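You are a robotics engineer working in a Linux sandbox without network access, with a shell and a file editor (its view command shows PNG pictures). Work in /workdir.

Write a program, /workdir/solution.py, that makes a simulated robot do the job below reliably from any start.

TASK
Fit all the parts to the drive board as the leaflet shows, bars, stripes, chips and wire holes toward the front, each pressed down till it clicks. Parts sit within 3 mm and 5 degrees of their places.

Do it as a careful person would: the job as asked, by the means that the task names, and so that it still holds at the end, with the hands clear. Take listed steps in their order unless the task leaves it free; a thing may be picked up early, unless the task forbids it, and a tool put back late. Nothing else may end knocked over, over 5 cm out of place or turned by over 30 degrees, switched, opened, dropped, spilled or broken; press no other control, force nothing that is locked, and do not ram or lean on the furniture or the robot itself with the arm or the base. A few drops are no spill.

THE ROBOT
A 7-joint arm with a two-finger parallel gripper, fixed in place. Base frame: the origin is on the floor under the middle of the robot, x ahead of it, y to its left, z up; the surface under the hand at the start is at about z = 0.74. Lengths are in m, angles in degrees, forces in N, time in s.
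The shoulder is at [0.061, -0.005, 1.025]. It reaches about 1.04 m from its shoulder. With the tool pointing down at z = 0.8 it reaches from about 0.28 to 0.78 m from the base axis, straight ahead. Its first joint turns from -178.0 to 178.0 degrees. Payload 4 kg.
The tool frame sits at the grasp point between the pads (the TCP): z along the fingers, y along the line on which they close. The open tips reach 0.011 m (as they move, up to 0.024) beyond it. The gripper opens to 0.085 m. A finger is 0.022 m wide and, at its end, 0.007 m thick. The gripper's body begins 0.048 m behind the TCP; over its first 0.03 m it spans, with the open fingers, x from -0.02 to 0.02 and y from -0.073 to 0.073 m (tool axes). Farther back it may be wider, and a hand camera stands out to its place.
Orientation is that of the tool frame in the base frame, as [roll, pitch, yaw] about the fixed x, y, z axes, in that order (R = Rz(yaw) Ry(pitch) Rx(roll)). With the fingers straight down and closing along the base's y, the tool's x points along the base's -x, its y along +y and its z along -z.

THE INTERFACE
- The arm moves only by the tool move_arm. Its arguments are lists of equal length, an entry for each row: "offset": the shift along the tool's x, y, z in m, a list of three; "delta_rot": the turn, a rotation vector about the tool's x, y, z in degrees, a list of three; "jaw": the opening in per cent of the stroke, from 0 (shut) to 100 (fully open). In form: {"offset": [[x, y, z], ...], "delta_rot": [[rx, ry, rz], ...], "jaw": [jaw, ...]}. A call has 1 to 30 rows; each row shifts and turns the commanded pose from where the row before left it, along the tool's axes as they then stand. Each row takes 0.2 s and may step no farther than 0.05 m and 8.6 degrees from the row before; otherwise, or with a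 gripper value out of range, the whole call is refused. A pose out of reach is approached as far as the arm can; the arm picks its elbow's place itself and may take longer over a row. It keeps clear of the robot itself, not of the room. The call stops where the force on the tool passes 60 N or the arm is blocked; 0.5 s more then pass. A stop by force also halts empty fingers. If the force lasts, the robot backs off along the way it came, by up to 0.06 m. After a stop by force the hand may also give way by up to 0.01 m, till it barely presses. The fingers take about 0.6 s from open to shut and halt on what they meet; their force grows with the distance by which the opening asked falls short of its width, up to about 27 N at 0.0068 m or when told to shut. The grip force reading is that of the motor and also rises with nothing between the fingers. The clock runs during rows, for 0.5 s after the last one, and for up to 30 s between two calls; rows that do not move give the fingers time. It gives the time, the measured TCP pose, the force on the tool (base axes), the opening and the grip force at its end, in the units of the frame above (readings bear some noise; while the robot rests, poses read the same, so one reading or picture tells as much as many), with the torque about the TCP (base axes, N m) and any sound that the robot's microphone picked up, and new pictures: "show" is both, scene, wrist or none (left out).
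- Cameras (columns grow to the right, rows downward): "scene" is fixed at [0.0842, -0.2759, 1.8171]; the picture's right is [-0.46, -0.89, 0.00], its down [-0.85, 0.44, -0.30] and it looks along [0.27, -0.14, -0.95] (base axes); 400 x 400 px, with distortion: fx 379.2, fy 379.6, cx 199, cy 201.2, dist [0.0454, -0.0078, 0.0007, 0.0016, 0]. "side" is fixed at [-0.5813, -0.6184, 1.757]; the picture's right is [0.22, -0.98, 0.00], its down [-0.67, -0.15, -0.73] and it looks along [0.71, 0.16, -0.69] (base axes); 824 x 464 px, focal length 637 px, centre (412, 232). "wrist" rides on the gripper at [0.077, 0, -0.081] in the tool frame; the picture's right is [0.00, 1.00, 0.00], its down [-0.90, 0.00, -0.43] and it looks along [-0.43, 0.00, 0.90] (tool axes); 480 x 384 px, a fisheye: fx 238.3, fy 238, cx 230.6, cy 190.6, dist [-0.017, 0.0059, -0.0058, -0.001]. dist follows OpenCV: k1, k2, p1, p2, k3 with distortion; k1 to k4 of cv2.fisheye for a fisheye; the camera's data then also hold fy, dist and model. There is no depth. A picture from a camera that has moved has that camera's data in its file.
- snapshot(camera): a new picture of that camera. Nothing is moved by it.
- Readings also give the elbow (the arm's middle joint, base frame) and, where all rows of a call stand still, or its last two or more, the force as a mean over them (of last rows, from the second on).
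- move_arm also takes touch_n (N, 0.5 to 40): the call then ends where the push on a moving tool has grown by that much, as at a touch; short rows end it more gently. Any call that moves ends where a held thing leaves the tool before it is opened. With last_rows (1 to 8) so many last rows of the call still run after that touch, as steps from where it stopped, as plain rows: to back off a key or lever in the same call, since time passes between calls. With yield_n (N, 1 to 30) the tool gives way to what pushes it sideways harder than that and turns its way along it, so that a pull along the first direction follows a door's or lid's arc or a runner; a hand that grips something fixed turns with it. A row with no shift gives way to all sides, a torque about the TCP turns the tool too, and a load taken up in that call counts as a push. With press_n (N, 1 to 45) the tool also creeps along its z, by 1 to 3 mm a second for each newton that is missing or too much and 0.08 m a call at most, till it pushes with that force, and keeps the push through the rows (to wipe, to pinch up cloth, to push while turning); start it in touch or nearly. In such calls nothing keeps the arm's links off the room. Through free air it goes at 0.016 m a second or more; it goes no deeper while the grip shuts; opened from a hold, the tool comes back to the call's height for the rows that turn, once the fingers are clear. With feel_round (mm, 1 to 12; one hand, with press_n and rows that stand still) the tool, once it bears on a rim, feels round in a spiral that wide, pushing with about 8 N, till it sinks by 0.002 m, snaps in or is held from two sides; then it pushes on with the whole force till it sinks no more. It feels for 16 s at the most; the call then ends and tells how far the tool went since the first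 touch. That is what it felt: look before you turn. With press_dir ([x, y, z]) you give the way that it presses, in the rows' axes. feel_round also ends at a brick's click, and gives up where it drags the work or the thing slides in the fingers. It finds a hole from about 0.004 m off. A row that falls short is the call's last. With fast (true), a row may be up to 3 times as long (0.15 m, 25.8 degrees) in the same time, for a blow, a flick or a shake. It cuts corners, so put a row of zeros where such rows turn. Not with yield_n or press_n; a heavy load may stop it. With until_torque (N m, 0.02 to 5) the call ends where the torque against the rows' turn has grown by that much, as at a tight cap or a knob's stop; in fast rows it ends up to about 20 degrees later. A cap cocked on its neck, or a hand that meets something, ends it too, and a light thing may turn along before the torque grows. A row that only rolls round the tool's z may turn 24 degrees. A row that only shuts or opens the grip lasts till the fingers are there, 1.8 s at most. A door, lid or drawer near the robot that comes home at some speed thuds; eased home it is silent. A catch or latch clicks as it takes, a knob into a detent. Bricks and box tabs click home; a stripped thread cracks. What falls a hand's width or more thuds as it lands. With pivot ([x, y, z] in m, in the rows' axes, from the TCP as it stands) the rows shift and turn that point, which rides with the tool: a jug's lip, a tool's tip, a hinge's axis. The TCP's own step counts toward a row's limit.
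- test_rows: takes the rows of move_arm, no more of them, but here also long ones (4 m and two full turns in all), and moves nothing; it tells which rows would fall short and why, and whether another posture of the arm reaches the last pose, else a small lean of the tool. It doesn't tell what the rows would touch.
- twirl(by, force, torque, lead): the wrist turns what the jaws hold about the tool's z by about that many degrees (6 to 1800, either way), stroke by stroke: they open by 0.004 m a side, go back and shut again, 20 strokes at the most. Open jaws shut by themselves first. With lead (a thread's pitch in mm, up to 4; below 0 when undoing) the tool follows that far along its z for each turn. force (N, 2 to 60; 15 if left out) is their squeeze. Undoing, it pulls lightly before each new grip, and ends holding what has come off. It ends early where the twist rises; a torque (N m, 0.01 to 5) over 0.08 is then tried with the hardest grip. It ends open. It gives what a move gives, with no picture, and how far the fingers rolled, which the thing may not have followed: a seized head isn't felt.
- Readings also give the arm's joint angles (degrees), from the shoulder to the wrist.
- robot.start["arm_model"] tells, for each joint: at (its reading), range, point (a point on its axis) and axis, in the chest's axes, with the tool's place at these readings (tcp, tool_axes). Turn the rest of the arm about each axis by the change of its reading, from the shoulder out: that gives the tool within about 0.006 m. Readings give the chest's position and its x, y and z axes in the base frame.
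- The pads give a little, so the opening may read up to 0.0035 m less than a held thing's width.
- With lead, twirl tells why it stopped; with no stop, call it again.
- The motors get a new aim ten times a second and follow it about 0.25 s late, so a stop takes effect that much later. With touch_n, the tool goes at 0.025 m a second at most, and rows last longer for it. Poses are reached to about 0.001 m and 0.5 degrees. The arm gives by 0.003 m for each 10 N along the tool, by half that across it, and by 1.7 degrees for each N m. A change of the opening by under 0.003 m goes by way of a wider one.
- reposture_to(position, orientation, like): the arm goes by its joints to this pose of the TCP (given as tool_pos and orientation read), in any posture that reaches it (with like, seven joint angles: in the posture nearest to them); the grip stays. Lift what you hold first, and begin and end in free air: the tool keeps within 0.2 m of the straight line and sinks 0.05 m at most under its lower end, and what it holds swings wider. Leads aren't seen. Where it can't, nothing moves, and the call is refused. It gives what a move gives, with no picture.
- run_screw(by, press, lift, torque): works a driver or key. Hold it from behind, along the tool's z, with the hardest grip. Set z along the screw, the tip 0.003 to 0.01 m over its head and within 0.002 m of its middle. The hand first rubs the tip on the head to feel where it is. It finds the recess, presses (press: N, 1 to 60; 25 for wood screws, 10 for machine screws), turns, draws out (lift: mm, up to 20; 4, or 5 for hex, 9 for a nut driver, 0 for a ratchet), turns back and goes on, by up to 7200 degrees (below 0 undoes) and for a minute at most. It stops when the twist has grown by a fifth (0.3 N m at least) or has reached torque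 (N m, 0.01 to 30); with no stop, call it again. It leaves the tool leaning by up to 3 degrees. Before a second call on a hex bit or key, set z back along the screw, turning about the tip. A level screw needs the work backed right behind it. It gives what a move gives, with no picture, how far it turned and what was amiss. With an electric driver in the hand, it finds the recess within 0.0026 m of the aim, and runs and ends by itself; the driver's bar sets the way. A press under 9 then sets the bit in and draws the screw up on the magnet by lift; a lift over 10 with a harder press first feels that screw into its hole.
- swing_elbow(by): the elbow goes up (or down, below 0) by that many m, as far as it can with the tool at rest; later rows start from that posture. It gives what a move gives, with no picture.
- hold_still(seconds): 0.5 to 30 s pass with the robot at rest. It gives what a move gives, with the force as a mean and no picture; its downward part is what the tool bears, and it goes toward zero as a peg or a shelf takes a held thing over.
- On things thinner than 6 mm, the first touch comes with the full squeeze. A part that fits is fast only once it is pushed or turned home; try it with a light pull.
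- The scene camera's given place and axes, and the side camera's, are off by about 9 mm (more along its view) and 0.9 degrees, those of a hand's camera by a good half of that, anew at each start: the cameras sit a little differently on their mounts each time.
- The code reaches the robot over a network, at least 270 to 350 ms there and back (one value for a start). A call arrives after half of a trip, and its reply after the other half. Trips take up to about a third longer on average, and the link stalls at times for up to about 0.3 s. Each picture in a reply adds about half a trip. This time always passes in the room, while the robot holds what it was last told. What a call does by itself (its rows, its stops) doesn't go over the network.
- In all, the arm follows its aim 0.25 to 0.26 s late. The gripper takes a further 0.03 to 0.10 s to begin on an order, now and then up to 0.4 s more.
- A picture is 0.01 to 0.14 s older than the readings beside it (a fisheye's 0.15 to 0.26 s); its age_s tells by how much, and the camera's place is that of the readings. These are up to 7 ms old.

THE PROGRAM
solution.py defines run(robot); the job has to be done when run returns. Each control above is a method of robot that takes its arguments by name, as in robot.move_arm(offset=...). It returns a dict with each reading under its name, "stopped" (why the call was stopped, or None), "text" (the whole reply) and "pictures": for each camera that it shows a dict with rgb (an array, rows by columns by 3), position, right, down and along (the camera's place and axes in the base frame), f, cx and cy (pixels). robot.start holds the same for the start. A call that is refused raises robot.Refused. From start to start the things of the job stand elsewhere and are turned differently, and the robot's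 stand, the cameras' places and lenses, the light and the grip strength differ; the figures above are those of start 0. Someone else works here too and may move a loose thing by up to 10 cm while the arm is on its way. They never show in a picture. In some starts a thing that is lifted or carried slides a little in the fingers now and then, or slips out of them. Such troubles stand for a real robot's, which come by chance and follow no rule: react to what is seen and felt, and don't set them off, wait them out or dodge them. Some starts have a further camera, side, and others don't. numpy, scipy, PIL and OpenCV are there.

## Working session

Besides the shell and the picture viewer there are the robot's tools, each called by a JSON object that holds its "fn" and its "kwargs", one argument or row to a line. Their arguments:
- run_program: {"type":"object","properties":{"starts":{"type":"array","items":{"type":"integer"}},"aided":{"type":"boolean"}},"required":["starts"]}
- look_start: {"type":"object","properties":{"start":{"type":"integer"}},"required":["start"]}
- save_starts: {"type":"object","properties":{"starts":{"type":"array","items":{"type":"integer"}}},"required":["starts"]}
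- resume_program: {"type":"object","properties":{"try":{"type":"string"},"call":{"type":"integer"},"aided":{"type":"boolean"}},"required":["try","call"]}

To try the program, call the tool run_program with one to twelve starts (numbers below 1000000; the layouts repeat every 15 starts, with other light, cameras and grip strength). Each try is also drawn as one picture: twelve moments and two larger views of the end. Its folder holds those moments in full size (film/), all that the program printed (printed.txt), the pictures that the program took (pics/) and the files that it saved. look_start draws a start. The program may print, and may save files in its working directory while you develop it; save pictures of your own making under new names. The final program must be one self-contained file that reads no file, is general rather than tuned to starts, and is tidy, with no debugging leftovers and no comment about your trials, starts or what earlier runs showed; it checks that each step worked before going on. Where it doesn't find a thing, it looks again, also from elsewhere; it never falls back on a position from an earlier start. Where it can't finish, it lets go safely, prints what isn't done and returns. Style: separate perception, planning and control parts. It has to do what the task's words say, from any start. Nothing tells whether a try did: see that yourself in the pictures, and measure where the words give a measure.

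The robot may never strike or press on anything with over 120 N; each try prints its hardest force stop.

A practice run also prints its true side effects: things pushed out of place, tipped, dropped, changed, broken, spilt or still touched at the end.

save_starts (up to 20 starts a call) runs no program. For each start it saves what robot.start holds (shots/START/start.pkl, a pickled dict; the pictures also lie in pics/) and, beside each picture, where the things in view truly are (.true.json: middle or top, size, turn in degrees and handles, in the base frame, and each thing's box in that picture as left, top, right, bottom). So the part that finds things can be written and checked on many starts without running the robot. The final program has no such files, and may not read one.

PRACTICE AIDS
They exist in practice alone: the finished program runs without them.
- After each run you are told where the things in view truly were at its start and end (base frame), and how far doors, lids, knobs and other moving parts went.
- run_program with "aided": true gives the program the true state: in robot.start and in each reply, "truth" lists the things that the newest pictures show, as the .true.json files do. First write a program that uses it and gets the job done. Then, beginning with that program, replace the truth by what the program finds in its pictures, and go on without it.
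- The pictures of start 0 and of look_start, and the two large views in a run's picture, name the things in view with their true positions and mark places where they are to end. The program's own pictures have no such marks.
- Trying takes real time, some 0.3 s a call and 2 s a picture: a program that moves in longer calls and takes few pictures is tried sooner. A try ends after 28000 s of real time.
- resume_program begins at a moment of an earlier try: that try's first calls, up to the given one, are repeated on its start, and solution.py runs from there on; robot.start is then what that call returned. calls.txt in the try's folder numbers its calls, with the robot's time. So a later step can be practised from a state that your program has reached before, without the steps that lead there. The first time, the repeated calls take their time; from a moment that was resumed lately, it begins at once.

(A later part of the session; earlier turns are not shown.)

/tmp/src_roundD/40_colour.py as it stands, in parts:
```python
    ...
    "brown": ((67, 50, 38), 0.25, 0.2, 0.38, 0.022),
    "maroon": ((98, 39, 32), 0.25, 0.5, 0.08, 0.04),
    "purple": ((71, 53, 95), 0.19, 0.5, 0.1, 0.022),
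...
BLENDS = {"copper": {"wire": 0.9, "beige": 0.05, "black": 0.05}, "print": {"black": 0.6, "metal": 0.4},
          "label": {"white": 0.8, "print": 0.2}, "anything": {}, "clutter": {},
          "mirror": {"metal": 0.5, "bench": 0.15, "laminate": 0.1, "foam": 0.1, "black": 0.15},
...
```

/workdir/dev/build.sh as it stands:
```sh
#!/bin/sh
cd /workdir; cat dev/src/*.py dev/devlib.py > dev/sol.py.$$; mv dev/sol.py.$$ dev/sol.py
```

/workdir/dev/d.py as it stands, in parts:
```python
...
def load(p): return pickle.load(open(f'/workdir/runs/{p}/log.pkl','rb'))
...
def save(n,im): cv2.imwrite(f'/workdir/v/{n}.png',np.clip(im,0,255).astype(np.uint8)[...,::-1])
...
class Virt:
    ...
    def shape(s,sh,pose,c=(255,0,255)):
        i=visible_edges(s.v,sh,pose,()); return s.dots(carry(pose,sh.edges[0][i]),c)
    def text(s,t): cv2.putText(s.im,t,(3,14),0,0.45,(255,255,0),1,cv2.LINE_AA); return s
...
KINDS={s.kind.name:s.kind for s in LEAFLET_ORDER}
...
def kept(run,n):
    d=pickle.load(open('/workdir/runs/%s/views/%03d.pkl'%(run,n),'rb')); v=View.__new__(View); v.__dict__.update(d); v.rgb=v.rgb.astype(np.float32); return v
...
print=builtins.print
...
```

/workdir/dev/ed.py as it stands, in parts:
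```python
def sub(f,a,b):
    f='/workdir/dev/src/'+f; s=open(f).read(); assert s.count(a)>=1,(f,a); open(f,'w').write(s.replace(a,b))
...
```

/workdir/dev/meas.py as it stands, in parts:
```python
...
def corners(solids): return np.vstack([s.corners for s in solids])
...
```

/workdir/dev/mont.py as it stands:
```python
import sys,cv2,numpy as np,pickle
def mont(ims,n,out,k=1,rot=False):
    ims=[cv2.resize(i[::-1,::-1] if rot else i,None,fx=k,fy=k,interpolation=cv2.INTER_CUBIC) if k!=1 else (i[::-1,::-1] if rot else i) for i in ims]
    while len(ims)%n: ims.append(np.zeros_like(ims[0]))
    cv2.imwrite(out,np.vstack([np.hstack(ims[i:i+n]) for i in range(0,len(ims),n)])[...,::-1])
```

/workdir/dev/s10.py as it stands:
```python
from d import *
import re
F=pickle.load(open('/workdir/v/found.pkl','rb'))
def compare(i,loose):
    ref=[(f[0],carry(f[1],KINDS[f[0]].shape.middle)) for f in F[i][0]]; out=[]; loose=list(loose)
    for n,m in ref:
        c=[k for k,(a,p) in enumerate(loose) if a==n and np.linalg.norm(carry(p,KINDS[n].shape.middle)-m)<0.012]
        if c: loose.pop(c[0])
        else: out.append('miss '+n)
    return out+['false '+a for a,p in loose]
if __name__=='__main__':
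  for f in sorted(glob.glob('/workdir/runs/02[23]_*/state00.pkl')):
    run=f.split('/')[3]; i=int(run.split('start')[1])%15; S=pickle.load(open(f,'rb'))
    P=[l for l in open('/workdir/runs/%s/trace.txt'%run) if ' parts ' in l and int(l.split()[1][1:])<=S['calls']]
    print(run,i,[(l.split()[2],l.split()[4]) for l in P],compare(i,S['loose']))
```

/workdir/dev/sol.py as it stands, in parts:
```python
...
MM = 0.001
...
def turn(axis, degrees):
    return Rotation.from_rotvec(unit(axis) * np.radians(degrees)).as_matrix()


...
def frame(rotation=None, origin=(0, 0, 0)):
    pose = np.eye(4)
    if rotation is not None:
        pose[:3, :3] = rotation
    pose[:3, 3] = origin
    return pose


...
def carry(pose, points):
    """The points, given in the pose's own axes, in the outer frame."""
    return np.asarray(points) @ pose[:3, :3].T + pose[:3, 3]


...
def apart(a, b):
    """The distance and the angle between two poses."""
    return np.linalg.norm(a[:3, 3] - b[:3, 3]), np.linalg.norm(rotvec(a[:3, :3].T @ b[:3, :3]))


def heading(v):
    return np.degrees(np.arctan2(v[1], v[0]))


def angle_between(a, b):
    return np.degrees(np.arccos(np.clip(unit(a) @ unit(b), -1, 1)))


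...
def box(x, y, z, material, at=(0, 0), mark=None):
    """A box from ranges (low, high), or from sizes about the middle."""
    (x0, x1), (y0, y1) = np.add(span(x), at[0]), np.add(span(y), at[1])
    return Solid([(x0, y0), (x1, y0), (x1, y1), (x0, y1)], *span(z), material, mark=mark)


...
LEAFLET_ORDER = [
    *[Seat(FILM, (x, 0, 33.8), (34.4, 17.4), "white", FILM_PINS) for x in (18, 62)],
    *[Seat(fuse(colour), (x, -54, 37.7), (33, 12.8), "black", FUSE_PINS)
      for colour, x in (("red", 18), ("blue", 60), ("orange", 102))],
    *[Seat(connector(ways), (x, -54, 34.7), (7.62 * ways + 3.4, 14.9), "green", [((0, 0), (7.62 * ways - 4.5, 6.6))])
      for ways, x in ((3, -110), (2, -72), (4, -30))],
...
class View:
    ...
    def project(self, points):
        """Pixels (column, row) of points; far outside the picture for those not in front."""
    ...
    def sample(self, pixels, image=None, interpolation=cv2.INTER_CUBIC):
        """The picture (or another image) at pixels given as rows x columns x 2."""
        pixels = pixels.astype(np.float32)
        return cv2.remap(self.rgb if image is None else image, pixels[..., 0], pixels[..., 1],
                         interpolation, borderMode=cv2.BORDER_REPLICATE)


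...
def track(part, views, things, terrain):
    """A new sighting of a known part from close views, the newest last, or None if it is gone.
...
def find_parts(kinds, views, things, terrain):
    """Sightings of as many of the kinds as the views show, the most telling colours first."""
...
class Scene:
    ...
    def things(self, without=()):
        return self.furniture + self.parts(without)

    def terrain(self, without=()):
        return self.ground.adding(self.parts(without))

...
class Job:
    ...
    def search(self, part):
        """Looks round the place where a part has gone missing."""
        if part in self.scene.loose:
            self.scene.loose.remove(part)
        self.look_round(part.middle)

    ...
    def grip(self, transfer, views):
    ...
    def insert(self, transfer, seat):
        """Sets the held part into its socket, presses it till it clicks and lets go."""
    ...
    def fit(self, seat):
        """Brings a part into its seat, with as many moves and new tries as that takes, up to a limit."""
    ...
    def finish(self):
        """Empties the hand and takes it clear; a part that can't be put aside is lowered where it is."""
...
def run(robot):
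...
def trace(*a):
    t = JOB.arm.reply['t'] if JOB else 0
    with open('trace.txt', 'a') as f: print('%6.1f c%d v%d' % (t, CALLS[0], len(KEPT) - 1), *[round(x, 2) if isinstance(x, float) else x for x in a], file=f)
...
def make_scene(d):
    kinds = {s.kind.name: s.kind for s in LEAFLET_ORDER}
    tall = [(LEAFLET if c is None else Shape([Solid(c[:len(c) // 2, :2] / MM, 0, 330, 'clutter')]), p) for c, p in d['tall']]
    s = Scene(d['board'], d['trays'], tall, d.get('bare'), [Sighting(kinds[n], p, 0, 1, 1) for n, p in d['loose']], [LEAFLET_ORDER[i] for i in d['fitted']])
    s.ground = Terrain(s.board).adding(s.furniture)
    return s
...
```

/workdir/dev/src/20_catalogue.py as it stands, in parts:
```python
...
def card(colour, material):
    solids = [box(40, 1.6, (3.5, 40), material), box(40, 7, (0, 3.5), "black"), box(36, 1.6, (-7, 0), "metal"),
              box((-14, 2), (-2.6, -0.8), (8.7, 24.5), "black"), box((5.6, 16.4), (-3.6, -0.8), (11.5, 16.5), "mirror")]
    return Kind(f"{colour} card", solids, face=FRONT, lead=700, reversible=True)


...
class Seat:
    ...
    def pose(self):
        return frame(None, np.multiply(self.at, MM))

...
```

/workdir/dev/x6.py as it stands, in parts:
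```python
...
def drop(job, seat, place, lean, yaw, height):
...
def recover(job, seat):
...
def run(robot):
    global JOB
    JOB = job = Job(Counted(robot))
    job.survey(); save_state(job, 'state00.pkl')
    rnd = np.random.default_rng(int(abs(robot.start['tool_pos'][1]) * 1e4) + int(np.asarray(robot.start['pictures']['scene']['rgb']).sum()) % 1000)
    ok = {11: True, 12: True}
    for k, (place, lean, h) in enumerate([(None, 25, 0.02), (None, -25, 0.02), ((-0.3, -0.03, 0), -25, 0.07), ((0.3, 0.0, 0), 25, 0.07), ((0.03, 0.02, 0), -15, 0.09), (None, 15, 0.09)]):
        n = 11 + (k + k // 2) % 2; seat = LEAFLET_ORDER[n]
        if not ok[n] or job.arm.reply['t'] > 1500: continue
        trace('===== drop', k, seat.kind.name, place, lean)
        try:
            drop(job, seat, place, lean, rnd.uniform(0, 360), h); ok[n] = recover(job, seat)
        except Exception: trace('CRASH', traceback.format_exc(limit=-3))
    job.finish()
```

View /workdir/v/a.png

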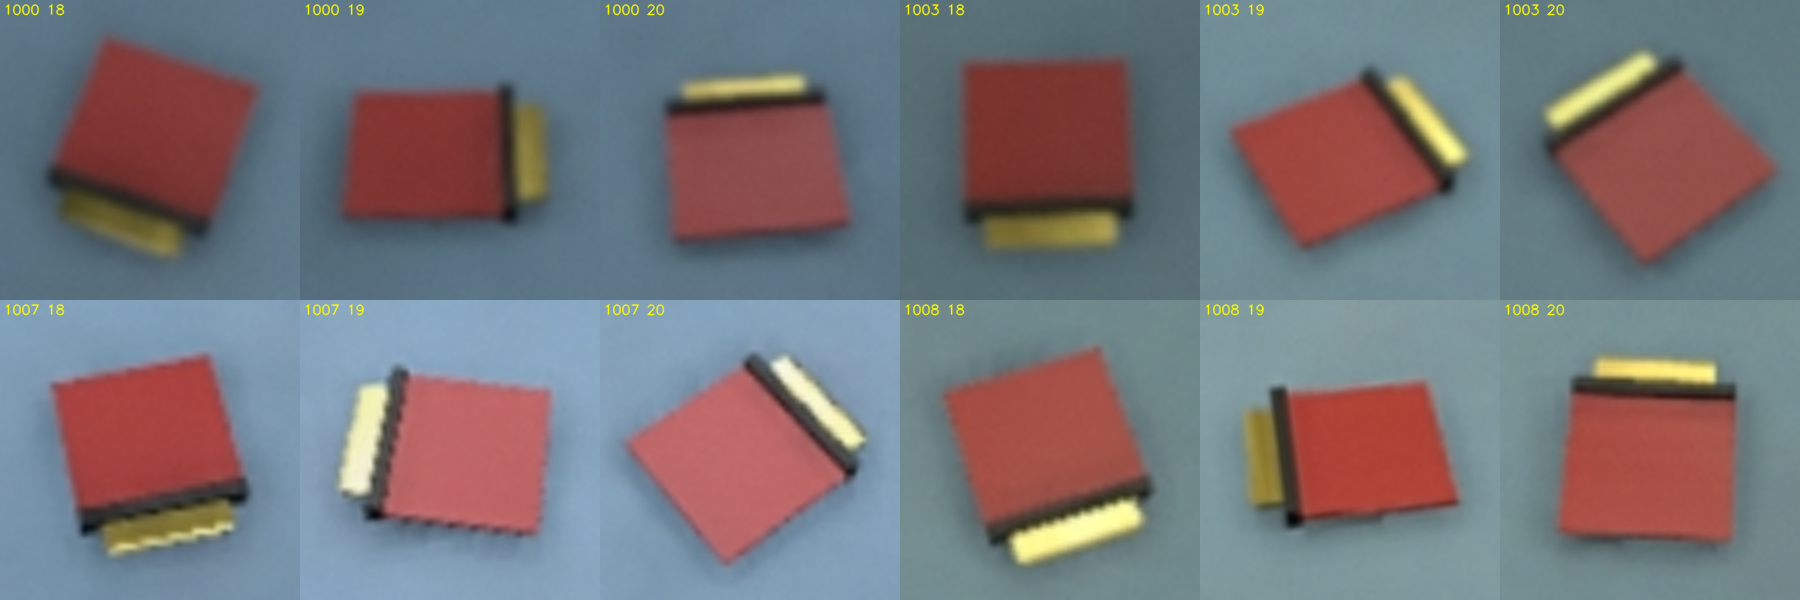

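```bash
cd /workdir/dev; cat > r2.py <<'EOF'
from d import *
T=[(1000,[0.027,-0.443,0.743],-8,(70,71,72,73,74,75)),(1003,[0.311,-0.371,0.743],36,(70,71,72,73,74)),(1008,[0.031,-0.436,0.743],-9,(74,))]
K=KINDS['purple card']; ims=[]
for s,c,yaw,ns in T:
    for n in ns:
        v=kept('027_start%d'%s,n)
        ims.append(Virt(v,np.array(c),0.036,300).text('%d %d'%(s,n)).im)
        R=turn(Z,yaw)@turn(X,-94); P=frame(R,np.array(c)-R@K.shape.middle)
        px=v.project(carry(P,np.array([(x,-0.8,z) for x in (-8,0,8) for z in (30,32,34)])*MM))
        print(s,n,(v.sample(px[None])[0]*v.gain).mean(0).round(),v.gain)
save('a',np.vstack([np.hstack(ims[k:k+6]) for k in (0,6)]))
EOF
OMP_NUM_THREADS=1 python3 r2.py 2>&1 | tail -20 | cut -c1-200
```

```text
1000 70 [132. 122. 149.] [1.006 0.992 0.932]
1000 71 [130. 118. 150.] [0.874 0.869 0.822]
1000 72 [146. 138. 162.] [0.994 0.985 0.93 ]
1000 73 [128. 120. 142.] [0.97  0.958 0.902]
1000 74 [122. 111. 140.] [0.939 0.927 0.874]
1000 75 [160. 154. 173.] [1.018 1.002 0.942]
1003 70 [113.  99. 139.] [0.994 0.994 1.002]
1003 71 [ 99.  82. 128.] [0.97  0.978 0.986]
1003 72 [140. 131. 159.] [0.931 0.933 0.943]
1003 73 [ 96.  83. 119.] [0.961 0.966 0.973]
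1003 74 [ 98.  82. 123.] [0.99  0.991 0.997]
1008 74 [74. 57. 99.] [0.835 0.869 0.905]
```

View /workdir/v/a.png

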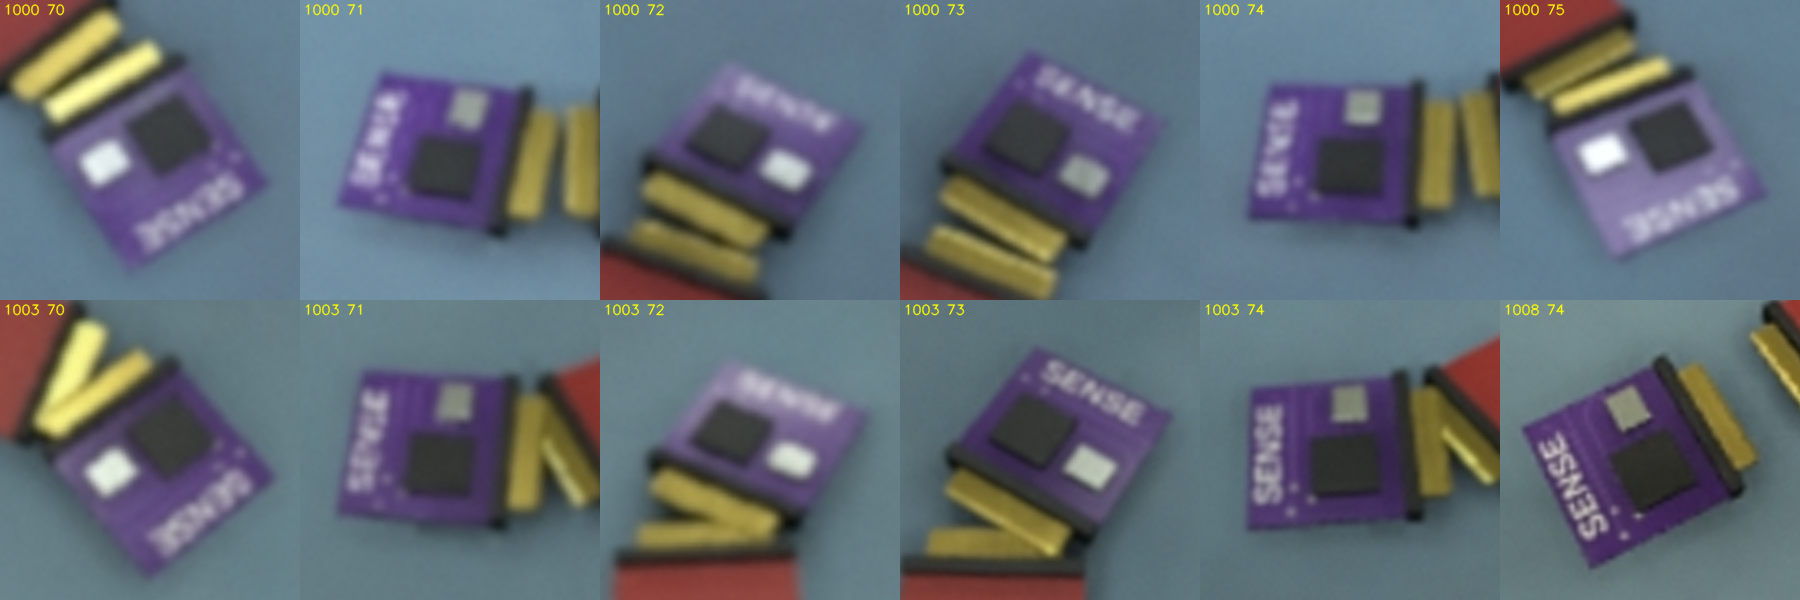

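```bash
cd /workdir/dev; cat > r3.py <<'EOF'
from d import *
T=[(1000,(73,74,75)),(1003,(73,74,75)),(1008,(73,74,75))]
K=KINDS['purple card']; ims=[]
for s,ns in T:
    V=[kept('027_start%d'%s,n) for n in ns]
    P=[p for n,p in kept('027_start%d'%s,ns[-1]+1).scene['loose'] if n=='purple card'][0]
    print(angle_between(P[:3,2],Z))
    for v in V[:2]:
        xs=np.arange(-25,25,0.125); zs=np.arange(44,-12,-0.125); A,B=np.meshgrid(xs,zs)
        im=np.ascontiguousarray(np.clip(v.sample(v.project(carry(P,np.stack([A,A*0-2.6,B],-1)*MM)))*v.gain*1.2,0,255).astype(np.uint8))
        for so in K.solids:
            lo,hi=so.corners.min(0)/MM,so.corners.max(0)/MM
            cv2.rectangle(im,(int((lo[0]+25)*8),int((44-hi[2])*8)),(int((hi[0]+25)*8),int((44-lo[2])*8)),(0,255,255),1)
        ims.append(im)
save('a',np.vstack([np.hstack(ims[k:k+3]) for k in (0,3)]))
EOF
OMP_NUM_THREADS=1 python3 r3.py 2>&1 | tail -20 | cut -c1-200
```

```text
94.2305838750739
Traceback (most recent call last):
  File "/workdir/dev/r3.py", line 6, in <module>
    P=[p for n,p in kept('027_start%d'%s,ns[-1]+1).scene['loose'] if n=='purple card'][0]
      ~~~~~~~~~~~~~~~~~~~~~~~~~~~~~~~~~~~~~~~~~~~~~~~~~~~~~~~~~~~~~~~~~~~~~~~~~~~~~~~~^^^
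IndexError: list index out of range
```

View /workdir/v/a.png

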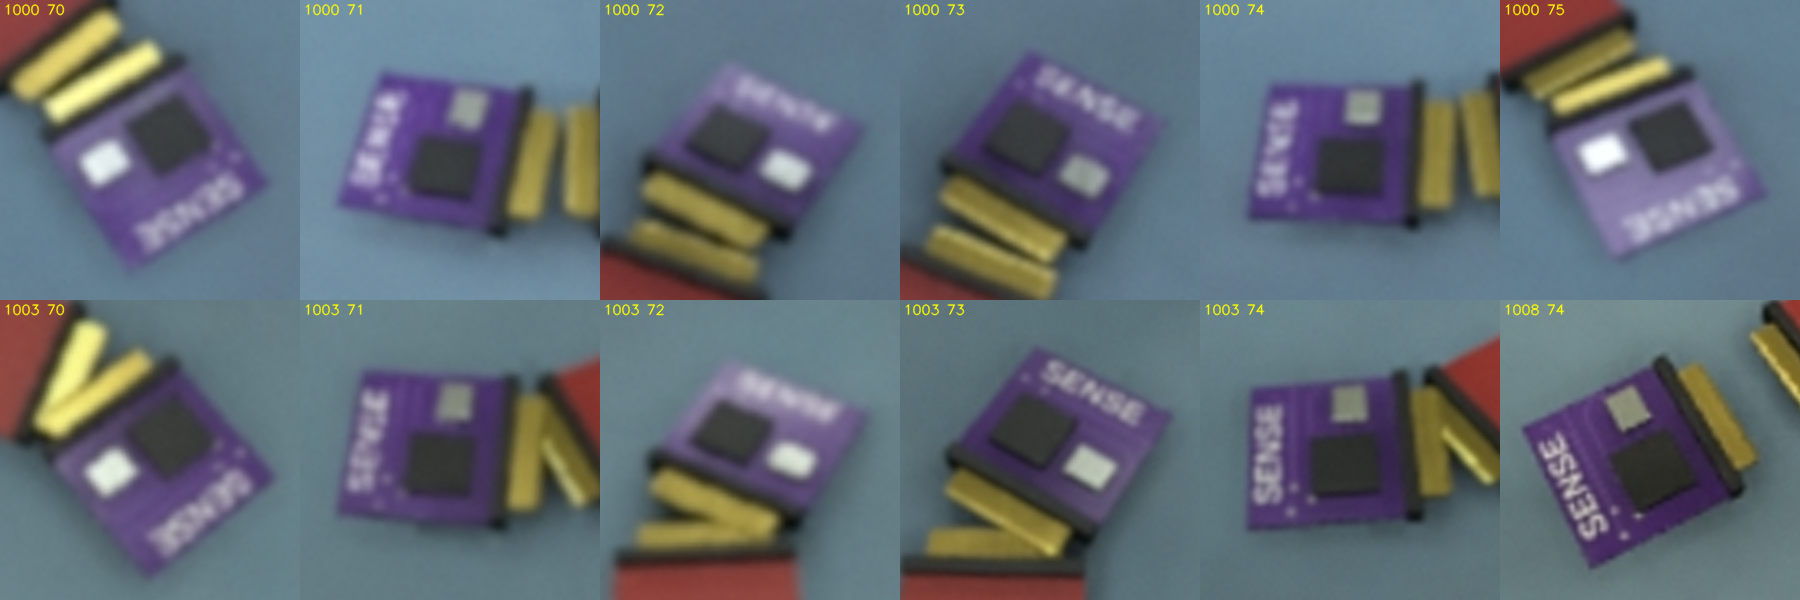

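```bash
cd /workdir/dev; sed -i 's/ns\[-1\]+1/ns[-1]/' r3.py; OMP_NUM_THREADS=1 python3 r3.py 2>&1 | tail -20 | cut -c1-200
```

```text
94.23049684759492
94.23052935700095
94.23049807648079
```

View /workdir/v/a.png

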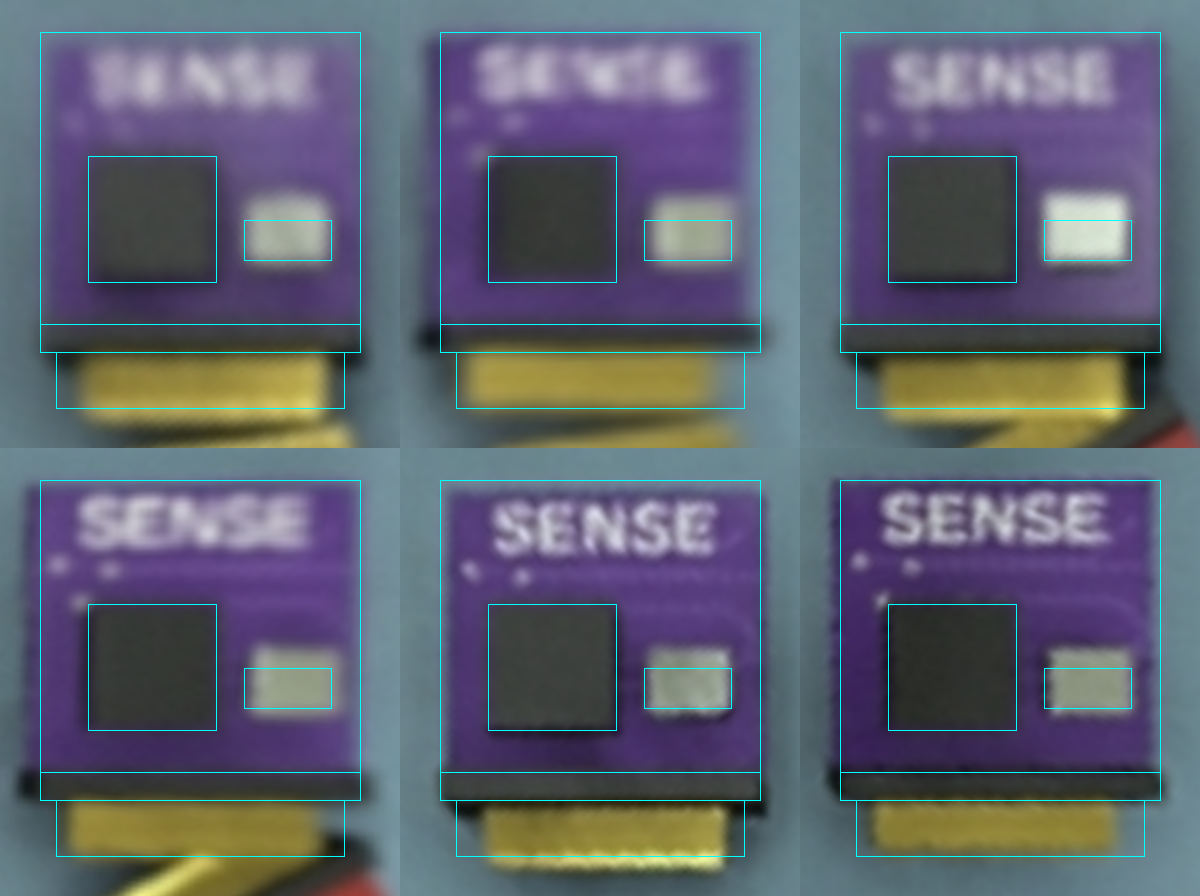

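```bash
cd /workdir; cp -r dev/src /tmp/src_before_card; python3 - <<'EOF'
import sys; sys.path.insert(0,'dev')
from ed import sub
sub('20_catalogue.py','''box(36, 1.6, (-7, 0), "metal"),
              box((-14, 2), (-2.6, -0.8), (8.7, 24.5), "black"), box((5.6, 16.4), (-3.6, -0.8), (11.5, 16.5), "mirror")]''',
'''box(30, 1.6, (-7, 0), "gold"),
              box((-14, 2), (-3, -0.8), (8.7, 24.5), "black"), box((6, 16), (-3.1, -0.8), (11.5, 19.5), "mirror")]''')
sub('40_colour.py','"maroon": ((98, 39, 32), 0.25, 0.5, 0.08, 0.04),','"maroon": ((132, 52, 43), 0.18, 0.5, 0.08, 0.04),')
sub('40_colour.py','''"label": {"white": 0.8, "print": 0.2}, "anything": {}, "clutter": {},''','''"label": {"white": 0.8, "print": 0.2}, "gold": {"yellow": 0.7, "metal": 0.3}, "anything": {}, "clutter": {},''')
EOF
cd dev; cat > r4.py <<'EOF'
from d import *
T={1000:([0.026,-0.494,0.743],1),1003:([0.347,-0.4,0.743],67),1007:([0.552,0.047,0.743],80),1008:([0.025,-0.499,0.743],-6)}
K=KINDS['red card']
print([(u.round(3),round(t)) for u,t in K.rests])
for s,(c,yaw) in T.items():
  for ns in ((18,19,20),range(21,31)):
    V=[kept('027_start%d'%s,n) for n in ns]
    S=pickle.load(open('/workdir/runs/027_start%d/state00.pkl'%s,'rb')); S.update(V[-1].scene); sc=make_scene(S)
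    f=sol.find_parts([K],V,sc.things(),sc.terrain())
    for p in f: print(s,(p.middle-c)/MM,heading(p.pose[:3,0])-yaw,angle_between(p.pose[:3,2],Z),p.pose[2,1],p.colour,p.edges,p.sure_of_top,p.sure_of_front)
    if not f: print(s,'none')
EOF
OMP_NUM_THREADS=1 python3 r4.py 2>&1 | tail -20 | cut -c1-250
```

```text
[(array([ 1., -0., -0.]), 6), (array([-0.   ,  1.   , -0.024]), 41), (array([0., 0., 1.]), 2), (array([ 0.,  0., -1.]), 3), (array([ 0.   , -0.997, -0.074]), 83), (array([-0.002,  1.   , -0.025]), 41), (array([-1., -0., -0.]), 6)]
1000 [ 0.464 -0.711 -0.17 ] -0.18039318800721038 91.36375949482508 0.9997167435485047 0.58069277 0.8367329856127258 4214.43432157302 5184.006492889132
1000 [ 0.23  -1.842  0.271] -0.17747786267039467 91.36376321878389 0.9997167420016226 0.5237223 0.8546775795755897 1713.2039574549813 2151.312269650911
1003 [ 0.042  0.663 -0.067] -0.2597558620355187 91.3637591893699 0.9997167436753862 0.5062531 0.838656270481435 4299.424451271571 5134.645954594536
1003 [0.334 0.305 0.383] -0.3255208338594002 91.36376195732632 0.9997167425256153 0.46490294 0.8871038597858941 2049.565252865379 2115.4426881351164
1007 [-0.542  0.159  0.13 ] 0.4028337385418439 91.36376187444773 0.9997167425600424 0.5622211 0.8970700862251912 4416.557385929149 5089.461121198988
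1007 [-0.461  0.329  0.212] 0.34825089842398427 91.36376260848608 0.999716742255133 0.43960413 0.8577021967201611 2429.6813094449844 2544.2330415294273
1008 [0.298 1.033 0.019] 0.11016452404727328 91.36375949479056 0.9997167435485185 0.58228123 0.8907039115482753 4308.514545151932 5025.854756073206
1008 [0.268 0.607 0.272] -0.07383891340373783 91.36376365759516 0.999716741819347 0.521015 0.8734721530618849 1650.2489719012597 1945.028581844891
```

```bash
cd /workdir; python3 - <<'EOF'
import sys; sys.path.insert(0,'dev')
from ed import sub
sub('20_catalogue.py','(-3.1, -0.8), (11.5, 19.5)','(-3, -0.8), (11.5, 19.5)')
EOF
grep -h "card" runs/023_start212/trace.txt | cut -c1-230 | head -30; cd dev; cat > r5.py <<'EOF'
from d import *
import re
from multiprocessing import Pool
def one(run):
    S=pickle.load(open('/workdir/runs/%s/state00.pkl'%run,'rb')); out=[]
    for l in open('/workdir/runs/%s/trace.txt'%run):
        m=re.search(r'v(\d+) see (\w+ card) (\d) at .* col (\S+) edge (\S+) top (\S+) front (\S+)',l)
        if not m or int(m[3])<2: continue
        n,k=int(m[1]),int(m[3]); V=[kept(run,i) for i in range(n-k+1,n+1)]
        s=dict(S); s.update(V[-1].scene); sc=make_scene(s); part=[p for p in sc.loose if p.kind.name==m[2]][0]
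        r=sol.track(part,V,sc.things(without=[part]),sc.terrain(without=[part]))
        nxt=[p for a,p in kept(run,n+1).scene['loose'] if a==m[2]]
        out.append((run[9:],m[2],k,float(m[4]),float(m[5]),float(m[7]),*((r.colour,r.edges,r.sure_of_front,*(apart(r.pose,nxt[0]) if nxt else (np.nan,np.nan))) if r else (np.nan,)*5)))
    return out
if __name__=='__main__':
    runs=[f.split('/')[3] for f in sorted(glob.glob('/workdir/runs/02[23]_*/state00.pkl'))]
    R=sum(Pool(2).map(one,runs,1),[])
    for name in ('red card','purple card'):
        A=np.array([r[3:] for r in R if r[1]==name]); print(name,len(A),'median',np.nanmedian(A,0),'\n min',np.nanmin(A,0),'\n max',np.nanmax(A,0),'nan',np.isnan(A[:,3]).sum())
    for r in R:
        if not r[8]>0.8*r[5] or r[-1]>3: print(r[:3],np.array(r[3:]))
EOF
time OMP_NUM_THREADS=1 python3 r5.py 2>&1 | tail -40 | cut -c1-250
```

```text
1229.6 c654 v98 ===== 11 red card cpu 150 rss 259
1235.8 c658 v99 see red card 1 at [230.  33.  35.] tilt 0 flat col 0.60 edge 0.78 top 5741 front 1552 moved [ 0.4  0.5 -0.2][-0.  0. -0.]
1245.5 c662 v100 see red card 2 at [230.  33.  34.] tilt 0 flat col 0.54 edge 0.61 top 14322 front 2292 moved [ 0.2  0.2 -0. ][ 0.  -0.   0.2]
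1245.5 c662 v100 plan red card y w2 lean -0>0 gaps 6.0 6.0 cost 1.0 FINAL
1253.8 c667 v101 see red card 3 at [230.  33.  34.] tilt 0 flat col 0.51 edge 0.63 top 16267 front 2538 moved [-0.  0.  0.][-0.   0.   0.1]
1295.1 c692 v104 ===== 12 purple card cpu 154 rss 259
1303.8 c696 v105 see purple card 1 at [-283.   32.   35.] tilt 0 flat col 0.56 edge 0.47 top 6205 front 125 moved [-0.1  0.7  0.1][ -0.   -0.  179.3]
1317.0 c701 v106 see purple card 2 at [-283.   32.   35.] tilt 0 flat col 0.57 edge 0.56 top 10170 front 353 moved [0.1 0.  0.3][-0.   0.   0.1]
1325.3 c705 v107 see purple card 3 at [-283.   32.   35.] tilt 0 flat col 0.68 edge 0.59 top 20110 front 3303 moved [ 0.  -0.  -0.3][ 0. -0. -0.]
1325.3 c705 v107 plan purple card y w2 lean -0>-0 gaps 6.0 6.0 cost 1.0 FINAL
1335.5 c710 v108 see purple card 4 at [-283.   32.   35.] tilt 0 flat col 0.64 edge 0.58 top 21536 front 3278 moved [-0.  -0.2  0.1][ 0.  -0.  -0.2]
red card 40 median [   0.48     0.71  2029.5      0.44     0.722 2243.301    0.       0.072] 
 min [   0.24     0.6   1036.       0.191    0.602 1157.711    0.       0.003] 
 max [   0.77     0.81  5958.       0.692    0.812 6114.229    0.       0.234] nan 0
purple card 43 median [   0.58     0.65  1286.       0.573    0.675 1291.989    0.       0.095] 
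 min [  0.43    0.53  245.      0.416   0.521 137.549   0.      0.018] 
 max [   0.74     0.83  3707.       0.742    0.854 4036.542    0.       0.415] nan 0
('30', 'purple card', 2) [   0.63     0.59  1093.       0.6      0.615  774.907    0.       0.065]
('38', 'purple card', 2) [  0.57    0.68  746.      0.554   0.691 572.369   0.      0.041]
('212', 'purple card', 2) [  0.57    0.56  353.      0.547   0.574 137.549   0.      0.102]
('214', 'purple card', 2) [  0.61    0.53  800.      0.592   0.555 632.619   0.      0.092]
('229', 'purple card', 2) [  0.57    0.55  245.      0.56    0.551 140.16    0.      0.177]
real	0m46.969s
user	1m28.403s
sys	0m2.526s
```

```bash
cd /workdir; python3 - <<'EOF'
s=open('dev/x6.py').read()
i=s.index('    ok = {11')
s=s[:i]+'''    ok = {11: True, 12: True}
    first = int(rnd.integers(2))
    for k, (place, lean, h) in enumerate([(None, 25, 0.02), ((-0.3, -0.03, 0), 25, 0.06), ((0.3, 0.0, 0), 25, 0.06), ((0.03, 0.02, 0), rnd.choice([-20, 20]), 0.07)]):
        n = 11 + (k + first) % 2; seat = LEAFLET_ORDER[n]
        if not ok[n] or job.arm.reply['t'] > 1300: continue
        trace('===== drop', k, seat.kind.name, place, lean)
        try:
            drop(job, seat, place, lean, rnd.uniform(0, 360), h); ok[n] = recover(job, seat)
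        except Exception:
            trace('CRASH', traceback.format_exc(limit=-3)); ok[n] = False
    look = job.look_at_load
    def fooled():
        view = look()
        if not getattr(job.load, 'fooled', 0):
            job.load.fooled = job.load.grip.copy()
            job.load.fooled[2, 3] -= 0.008
            job.load.fooled = [job.load.fooled]
        job.load.grip = job.load.fooled[0]
        return view
    job.look_at_load = fooled
    for n in (11, 12):
        if ok[n]:
            trace('===== fit fooled', n)
            try: job.fit(LEAFLET_ORDER[n])
            except Exception: trace('CRASH', traceback.format_exc(limit=-3))
    job.finish()
'''
open('dev/x6.py','w').write(s)
EOF
sh dev/mk.sh dev/x6.py; cd dev; cat build.sh mk.sh; (OMP_NUM_THREADS=1 nohup python3 s11.py s11_card > /tmp/s11_card.out 2>&1 &) ; sleep 5
```

```text
#!/bin/sh
cd /workdir; cat dev/src/*.py dev/devlib.py > dev/sol.py.$$; mv dev/sol.py.$$ dev/sol.py
#!/bin/sh
cd /workdir; sh dev/build.sh; cat dev/sol.py "$@" > solution.py
```

{"fn": "run_program", "kwargs": {
  "starts": [1000,1003,1007,1008],
  "aided": true
}}

```text
start 1000: the program ran to its end; ended at 1968 s after 1260 calls; force stops 0; side effects: none; picture: runs/028_start1000/film.png
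truly, at the start (base frame, m): film capacitor middle [0.284, -0.423, 0.75], turned 45.0 degrees; film capacitor middle [0.652, -0.047, 0.747], turned 142.0 degrees; red fuse middle [0.371, -0.569, 0.744], turned 154.0 degrees; blue fuse middle [0.681, 0.025, 0.744], turned -35.0 degrees; orange fuse middle [0.26, -0.319, 0.744], turned 99.0 degrees; three-way connector middle [0.436, -0.61, 0.752], turned -106.0 degrees; two-way connector middle [0.205, -0.472, 0.752], turned 51.0 degrees; four-way connector middle [0.575, -0.099, 0.752], turned -99.0 degrees; cube relay middle [0.58, -0.439, 0.756], turned -157.0 degrees; cube relay middle [0.18, -0.691, 0.756], turned 120.0 degrees; cube relay middle [0.48, -0.158, 0.756], turned -32.0 degrees; red card middle [0.319, -0.588, 0.774], turned -135.0 degrees; purple card middle [0.653, -0.216, 0.774], turned -138.0 degrees; ring inductor middle [0.527, -0.236, 0.768], turned -129.0 degrees; power module middle [0.422, -0.251, 0.753], turned 45.0 degrees; round capacitor middle [0.809, -0.18, 0.764], turned -34.0 degrees
truly, at the end (base frame, m): film capacitor middle [0.284, -0.423, 0.75], turned 45.0 degrees; film capacitor middle [0.652, -0.047, 0.747], turned 142.0 degrees; red fuse middle [0.371, -0.569, 0.744], turned 154.0 degrees; blue fuse middle [0.681, 0.025, 0.744], turned -35.0 degrees; orange fuse middle [0.26, -0.319, 0.744], turned 99.0 degrees; three-way connector middle [0.436, -0.61, 0.752], turned -106.0 degrees; two-way connector middle [0.205, -0.472, 0.752], turned 51.0 degrees; four-way connector middle [0.575, -0.099, 0.752], turned -99.0 degrees; cube relay middle [0.58, -0.439, 0.756], turned -157.0 degrees; cube relay middle [0.18, -0.691, 0.756], turned 120.0 degrees; cube relay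 middle [0.48, -0.158, 0.756], turned -32.0 degrees; red card middle [0.39, -0.487, 0.791], turned -135.0 degrees; purple card middle [0.535, 0.065, 0.743], turned 166.0 degrees; ring inductor middle [0.527, -0.237, 0.768], turned -129.0 degrees; power module middle [0.422, -0.251, 0.753], turned 45.0 degrees; round capacitor middle [0.809, -0.18, 0.764], turned -34.0 degrees

start 1003: the program ran to its end; ended at 1919 s after 1252 calls; force stops 0; side effects: none; picture: runs/028_start1003/film.png
truly, at the start (base frame, m): film capacitor middle [0.448, -0.275, 0.747], turned 24.0 degrees; film capacitor middle [0.441, 0.29, 0.747], turned -12.0 degrees; red fuse middle [0.396, -0.079, 0.744], turned -108.0 degrees; blue fuse middle [0.379, 0.135, 0.744], turned 60.0 degrees; orange fuse middle [0.379, -0.134, 0.744], turned 176.0 degrees; three-way connector middle [0.71, -0.276, 0.752], turned 90.0 degrees; two-way connector middle [0.339, -0.252, 0.752], turned 114.0 degrees; four-way connector middle [0.667, 0.045, 0.756], turned -4.0 degrees; cube relay middle [0.673, 0.342, 0.756], turned 51.0 degrees; cube relay middle [0.56, -0.24, 0.756], turned 146.0 degrees; cube relay middle [0.409, -0.021, 0.756], turned 28.0 degrees; red card middle [0.591, -0.29, 0.774], turned -90.0 degrees; purple card middle [0.573, 0.23, 0.774], turned -90.0 degrees; ring inductor middle [0.559, 0.121, 0.755], turned 37.0 degrees; power module middle [0.525, 0.341, 0.753], turned -42.0 degrees; round capacitor middle [0.726, 0.252, 0.752], turned 86.0 degrees
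truly, at the end (base frame, m): film capacitor middle [0.448, -0.275, 0.747], turned 24.0 degrees; film capacitor middle [0.441, 0.29, 0.747], turned -12.0 degrees; red fuse middle [0.396, -0.079, 0.744], turned -108.0 degrees; blue fuse middle [0.379, 0.135, 0.744], turned 60.0 degrees; orange fuse middle [0.379, -0.134, 0.744], turned 176.0 degrees; three-way connector middle [0.71, -0.276, 0.752], turned 90.0 degrees; two-way connector middle [0.339, -0.252, 0.752], turned 114.0 degrees; four-way connector middle [0.667, 0.045, 0.756], turned -4.0 degrees; cube relay middle [0.673, 0.342, 0.756], turned 51.0 degrees; cube relay middle [0.56, -0.24, 0.756], turned 146.0 degrees; cube relay middle [0.409, -0.021, 0.756], turned 28.0 degrees; red card middle [0.57, -0.168, 0.791], turned -90.0 degrees; purple card middle [0.278, 0.386, 0.743], turned -29.0 degrees; ring inductor middle [0.559, 0.121, 0.755], turned 37.0 degrees; power module middle [0.525, 0.341, 0.753], turned -42.0 degrees; round capacitor middle [0.726, 0.252, 0.752], turned 86.0 degrees

start 1007: the program ran to its end; ended at 2551 s after 1807 calls; force stops 0; side effects: none; picture: runs/028_start1007/film.png
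truly, at the start (base frame, m): film capacitor middle [0.357, -0.548, 0.75], turned 145.0 degrees; film capacitor middle [0.467, -0.201, 0.747], turned -101.0 degrees; red fuse middle [0.32, -0.726, 0.744], turned 117.0 degrees; blue fuse middle [0.521, -0.159, 0.744], turned 172.0 degrees; orange fuse middle [0.09, -0.545, 0.744], turned 61.0 degrees; three-way connector middle [0.338, -0.267, 0.752], turned 125.0 degrees; two-way connector middle [0.279, -0.411, 0.752], turned -140.0 degrees; four-way connector middle [0.377, -0.24, 0.752], turned -69.0 degrees; cube relay middle [0.423, -0.26, 0.756], turned 142.0 degrees; cube relay middle [0.318, -0.781, 0.756], turned 45.0 degrees; cube relay middle [0.783, -0.322, 0.751], turned 49.0 degrees; red card middle [0.319, -0.588, 0.774], turned -135.0 degrees; purple card middle [0.681, -0.224, 0.774], turned -133.0 degrees; ring inductor middle [0.728, -0.079, 0.759], turned 146.0 degrees; power module middle [0.592, -0.086, 0.753], turned -96.0 degrees; round capacitor middle [0.537, -0.216, 0.764], turned -43.0 degrees
truly, at the end (base frame, m): film capacitor middle [0.357, -0.548, 0.75], turned 145.0 degrees; film capacitor middle [0.467, -0.201, 0.747], turned -101.0 degrees; red fuse middle [0.32, -0.726, 0.744], turned 117.0 degrees; blue fuse middle [0.521, -0.159, 0.744], turned 172.0 degrees; orange fuse middle [0.09, -0.545, 0.744], turned 61.0 degrees; three-way connector middle [0.338, -0.267, 0.752], turned 125.0 degrees; two-way connector middle [0.279, -0.411, 0.752], turned -140.0 degrees; four-way connector middle [0.377, -0.24, 0.752], turned -69.0 degrees; cube relay middle [0.423, -0.26, 0.756], turned 142.0 degrees; cube relay middle [0.318, -0.781, 0.756], turned 45.0 degrees; cube relay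 middle [0.783, -0.322, 0.751], turned 49.0 degrees; red card middle [0.533, 0.062, 0.743], turned 165.0 degrees; purple card middle [0.68, -0.224, 0.774], turned 47.0 degrees; ring inductor middle [0.728, -0.079, 0.759], turned 146.0 degrees; power module middle [0.592, -0.086, 0.753], turned -96.0 degrees; round capacitor middle [0.537, -0.216, 0.764], turned -43.0 degrees

start 1008: the program ran to its end; ended at 2346 s after 1494 calls; force stops 0; side effects: none; picture: runs/028_start1008/film.png
truly, at the start (base frame, m): film capacitor middle [0.415, -0.255, 0.747], turned 34.0 degrees; film capacitor middle [0.588, -0.107, 0.747], turned -125.0 degrees; red fuse middle [0.153, -0.513, 0.744], turned 61.0 degrees; blue fuse middle [0.564, -0.003, 0.744], turned -170.0 degrees; orange fuse middle [0.425, -0.495, 0.744], turned -156.0 degrees; three-way connector middle [0.266, -0.697, 0.752], turned 40.0 degrees; two-way connector middle [0.363, -0.282, 0.752], turned -106.0 degrees; four-way connector middle [0.863, -0.303, 0.752], turned 171.0 degrees; cube relay middle [0.51, -0.183, 0.756], turned 36.0 degrees; cube relay middle [0.221, -0.429, 0.756], turned 23.0 degrees; cube relay middle [0.869, -0.087, 0.756], turned 147.0 degrees; red card middle [0.394, -0.542, 0.774], turned -138.0 degrees; purple card middle [0.75, -0.146, 0.774], turned -138.0 degrees; ring inductor middle [0.783, 0.003, 0.759], turned 82.0 degrees; power module middle [0.792, -0.192, 0.763], turned -138.0 degrees; round capacitor middle [0.667, -0.212, 0.764], turned -61.0 degrees
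truly, at the end (base frame, m): film capacitor middle [0.415, -0.255, 0.747], turned 34.0 degrees; film capacitor middle [0.588, -0.107, 0.747], turned -125.0 degrees; red fuse middle [0.153, -0.513, 0.744], turned 61.0 degrees; blue fuse middle [0.564, -0.003, 0.744], turned -170.0 degrees; orange fuse middle [0.425, -0.495, 0.744], turned -156.0 degrees; three-way connector middle [0.266, -0.697, 0.752], turned 40.0 degrees; two-way connector middle [0.363, -0.282, 0.752], turned -106.0 degrees; four-way connector middle [0.863, -0.303, 0.752], turned 171.0 degrees; cube relay middle [0.51, -0.183, 0.756], turned 36.0 degrees; cube relay middle [0.221, -0.429, 0.756], turned 23.0 degrees; cube relay middle [0.869, -0.087, 0.756], turned 147.0 degrees; red card middle [0.009, -0.474, 0.743], turned -75.0 degrees; purple card middle [0.437, -0.531, 0.757], turned 82.0 degrees; ring inductor middle [0.783, 0.003, 0.759], turned 82.0 degrees; power module middle [0.792, -0.192, 0.763], turned -138.0 degrees; round capacitor middle [0.667, -0.212, 0.764], turned -61.0 degrees
```

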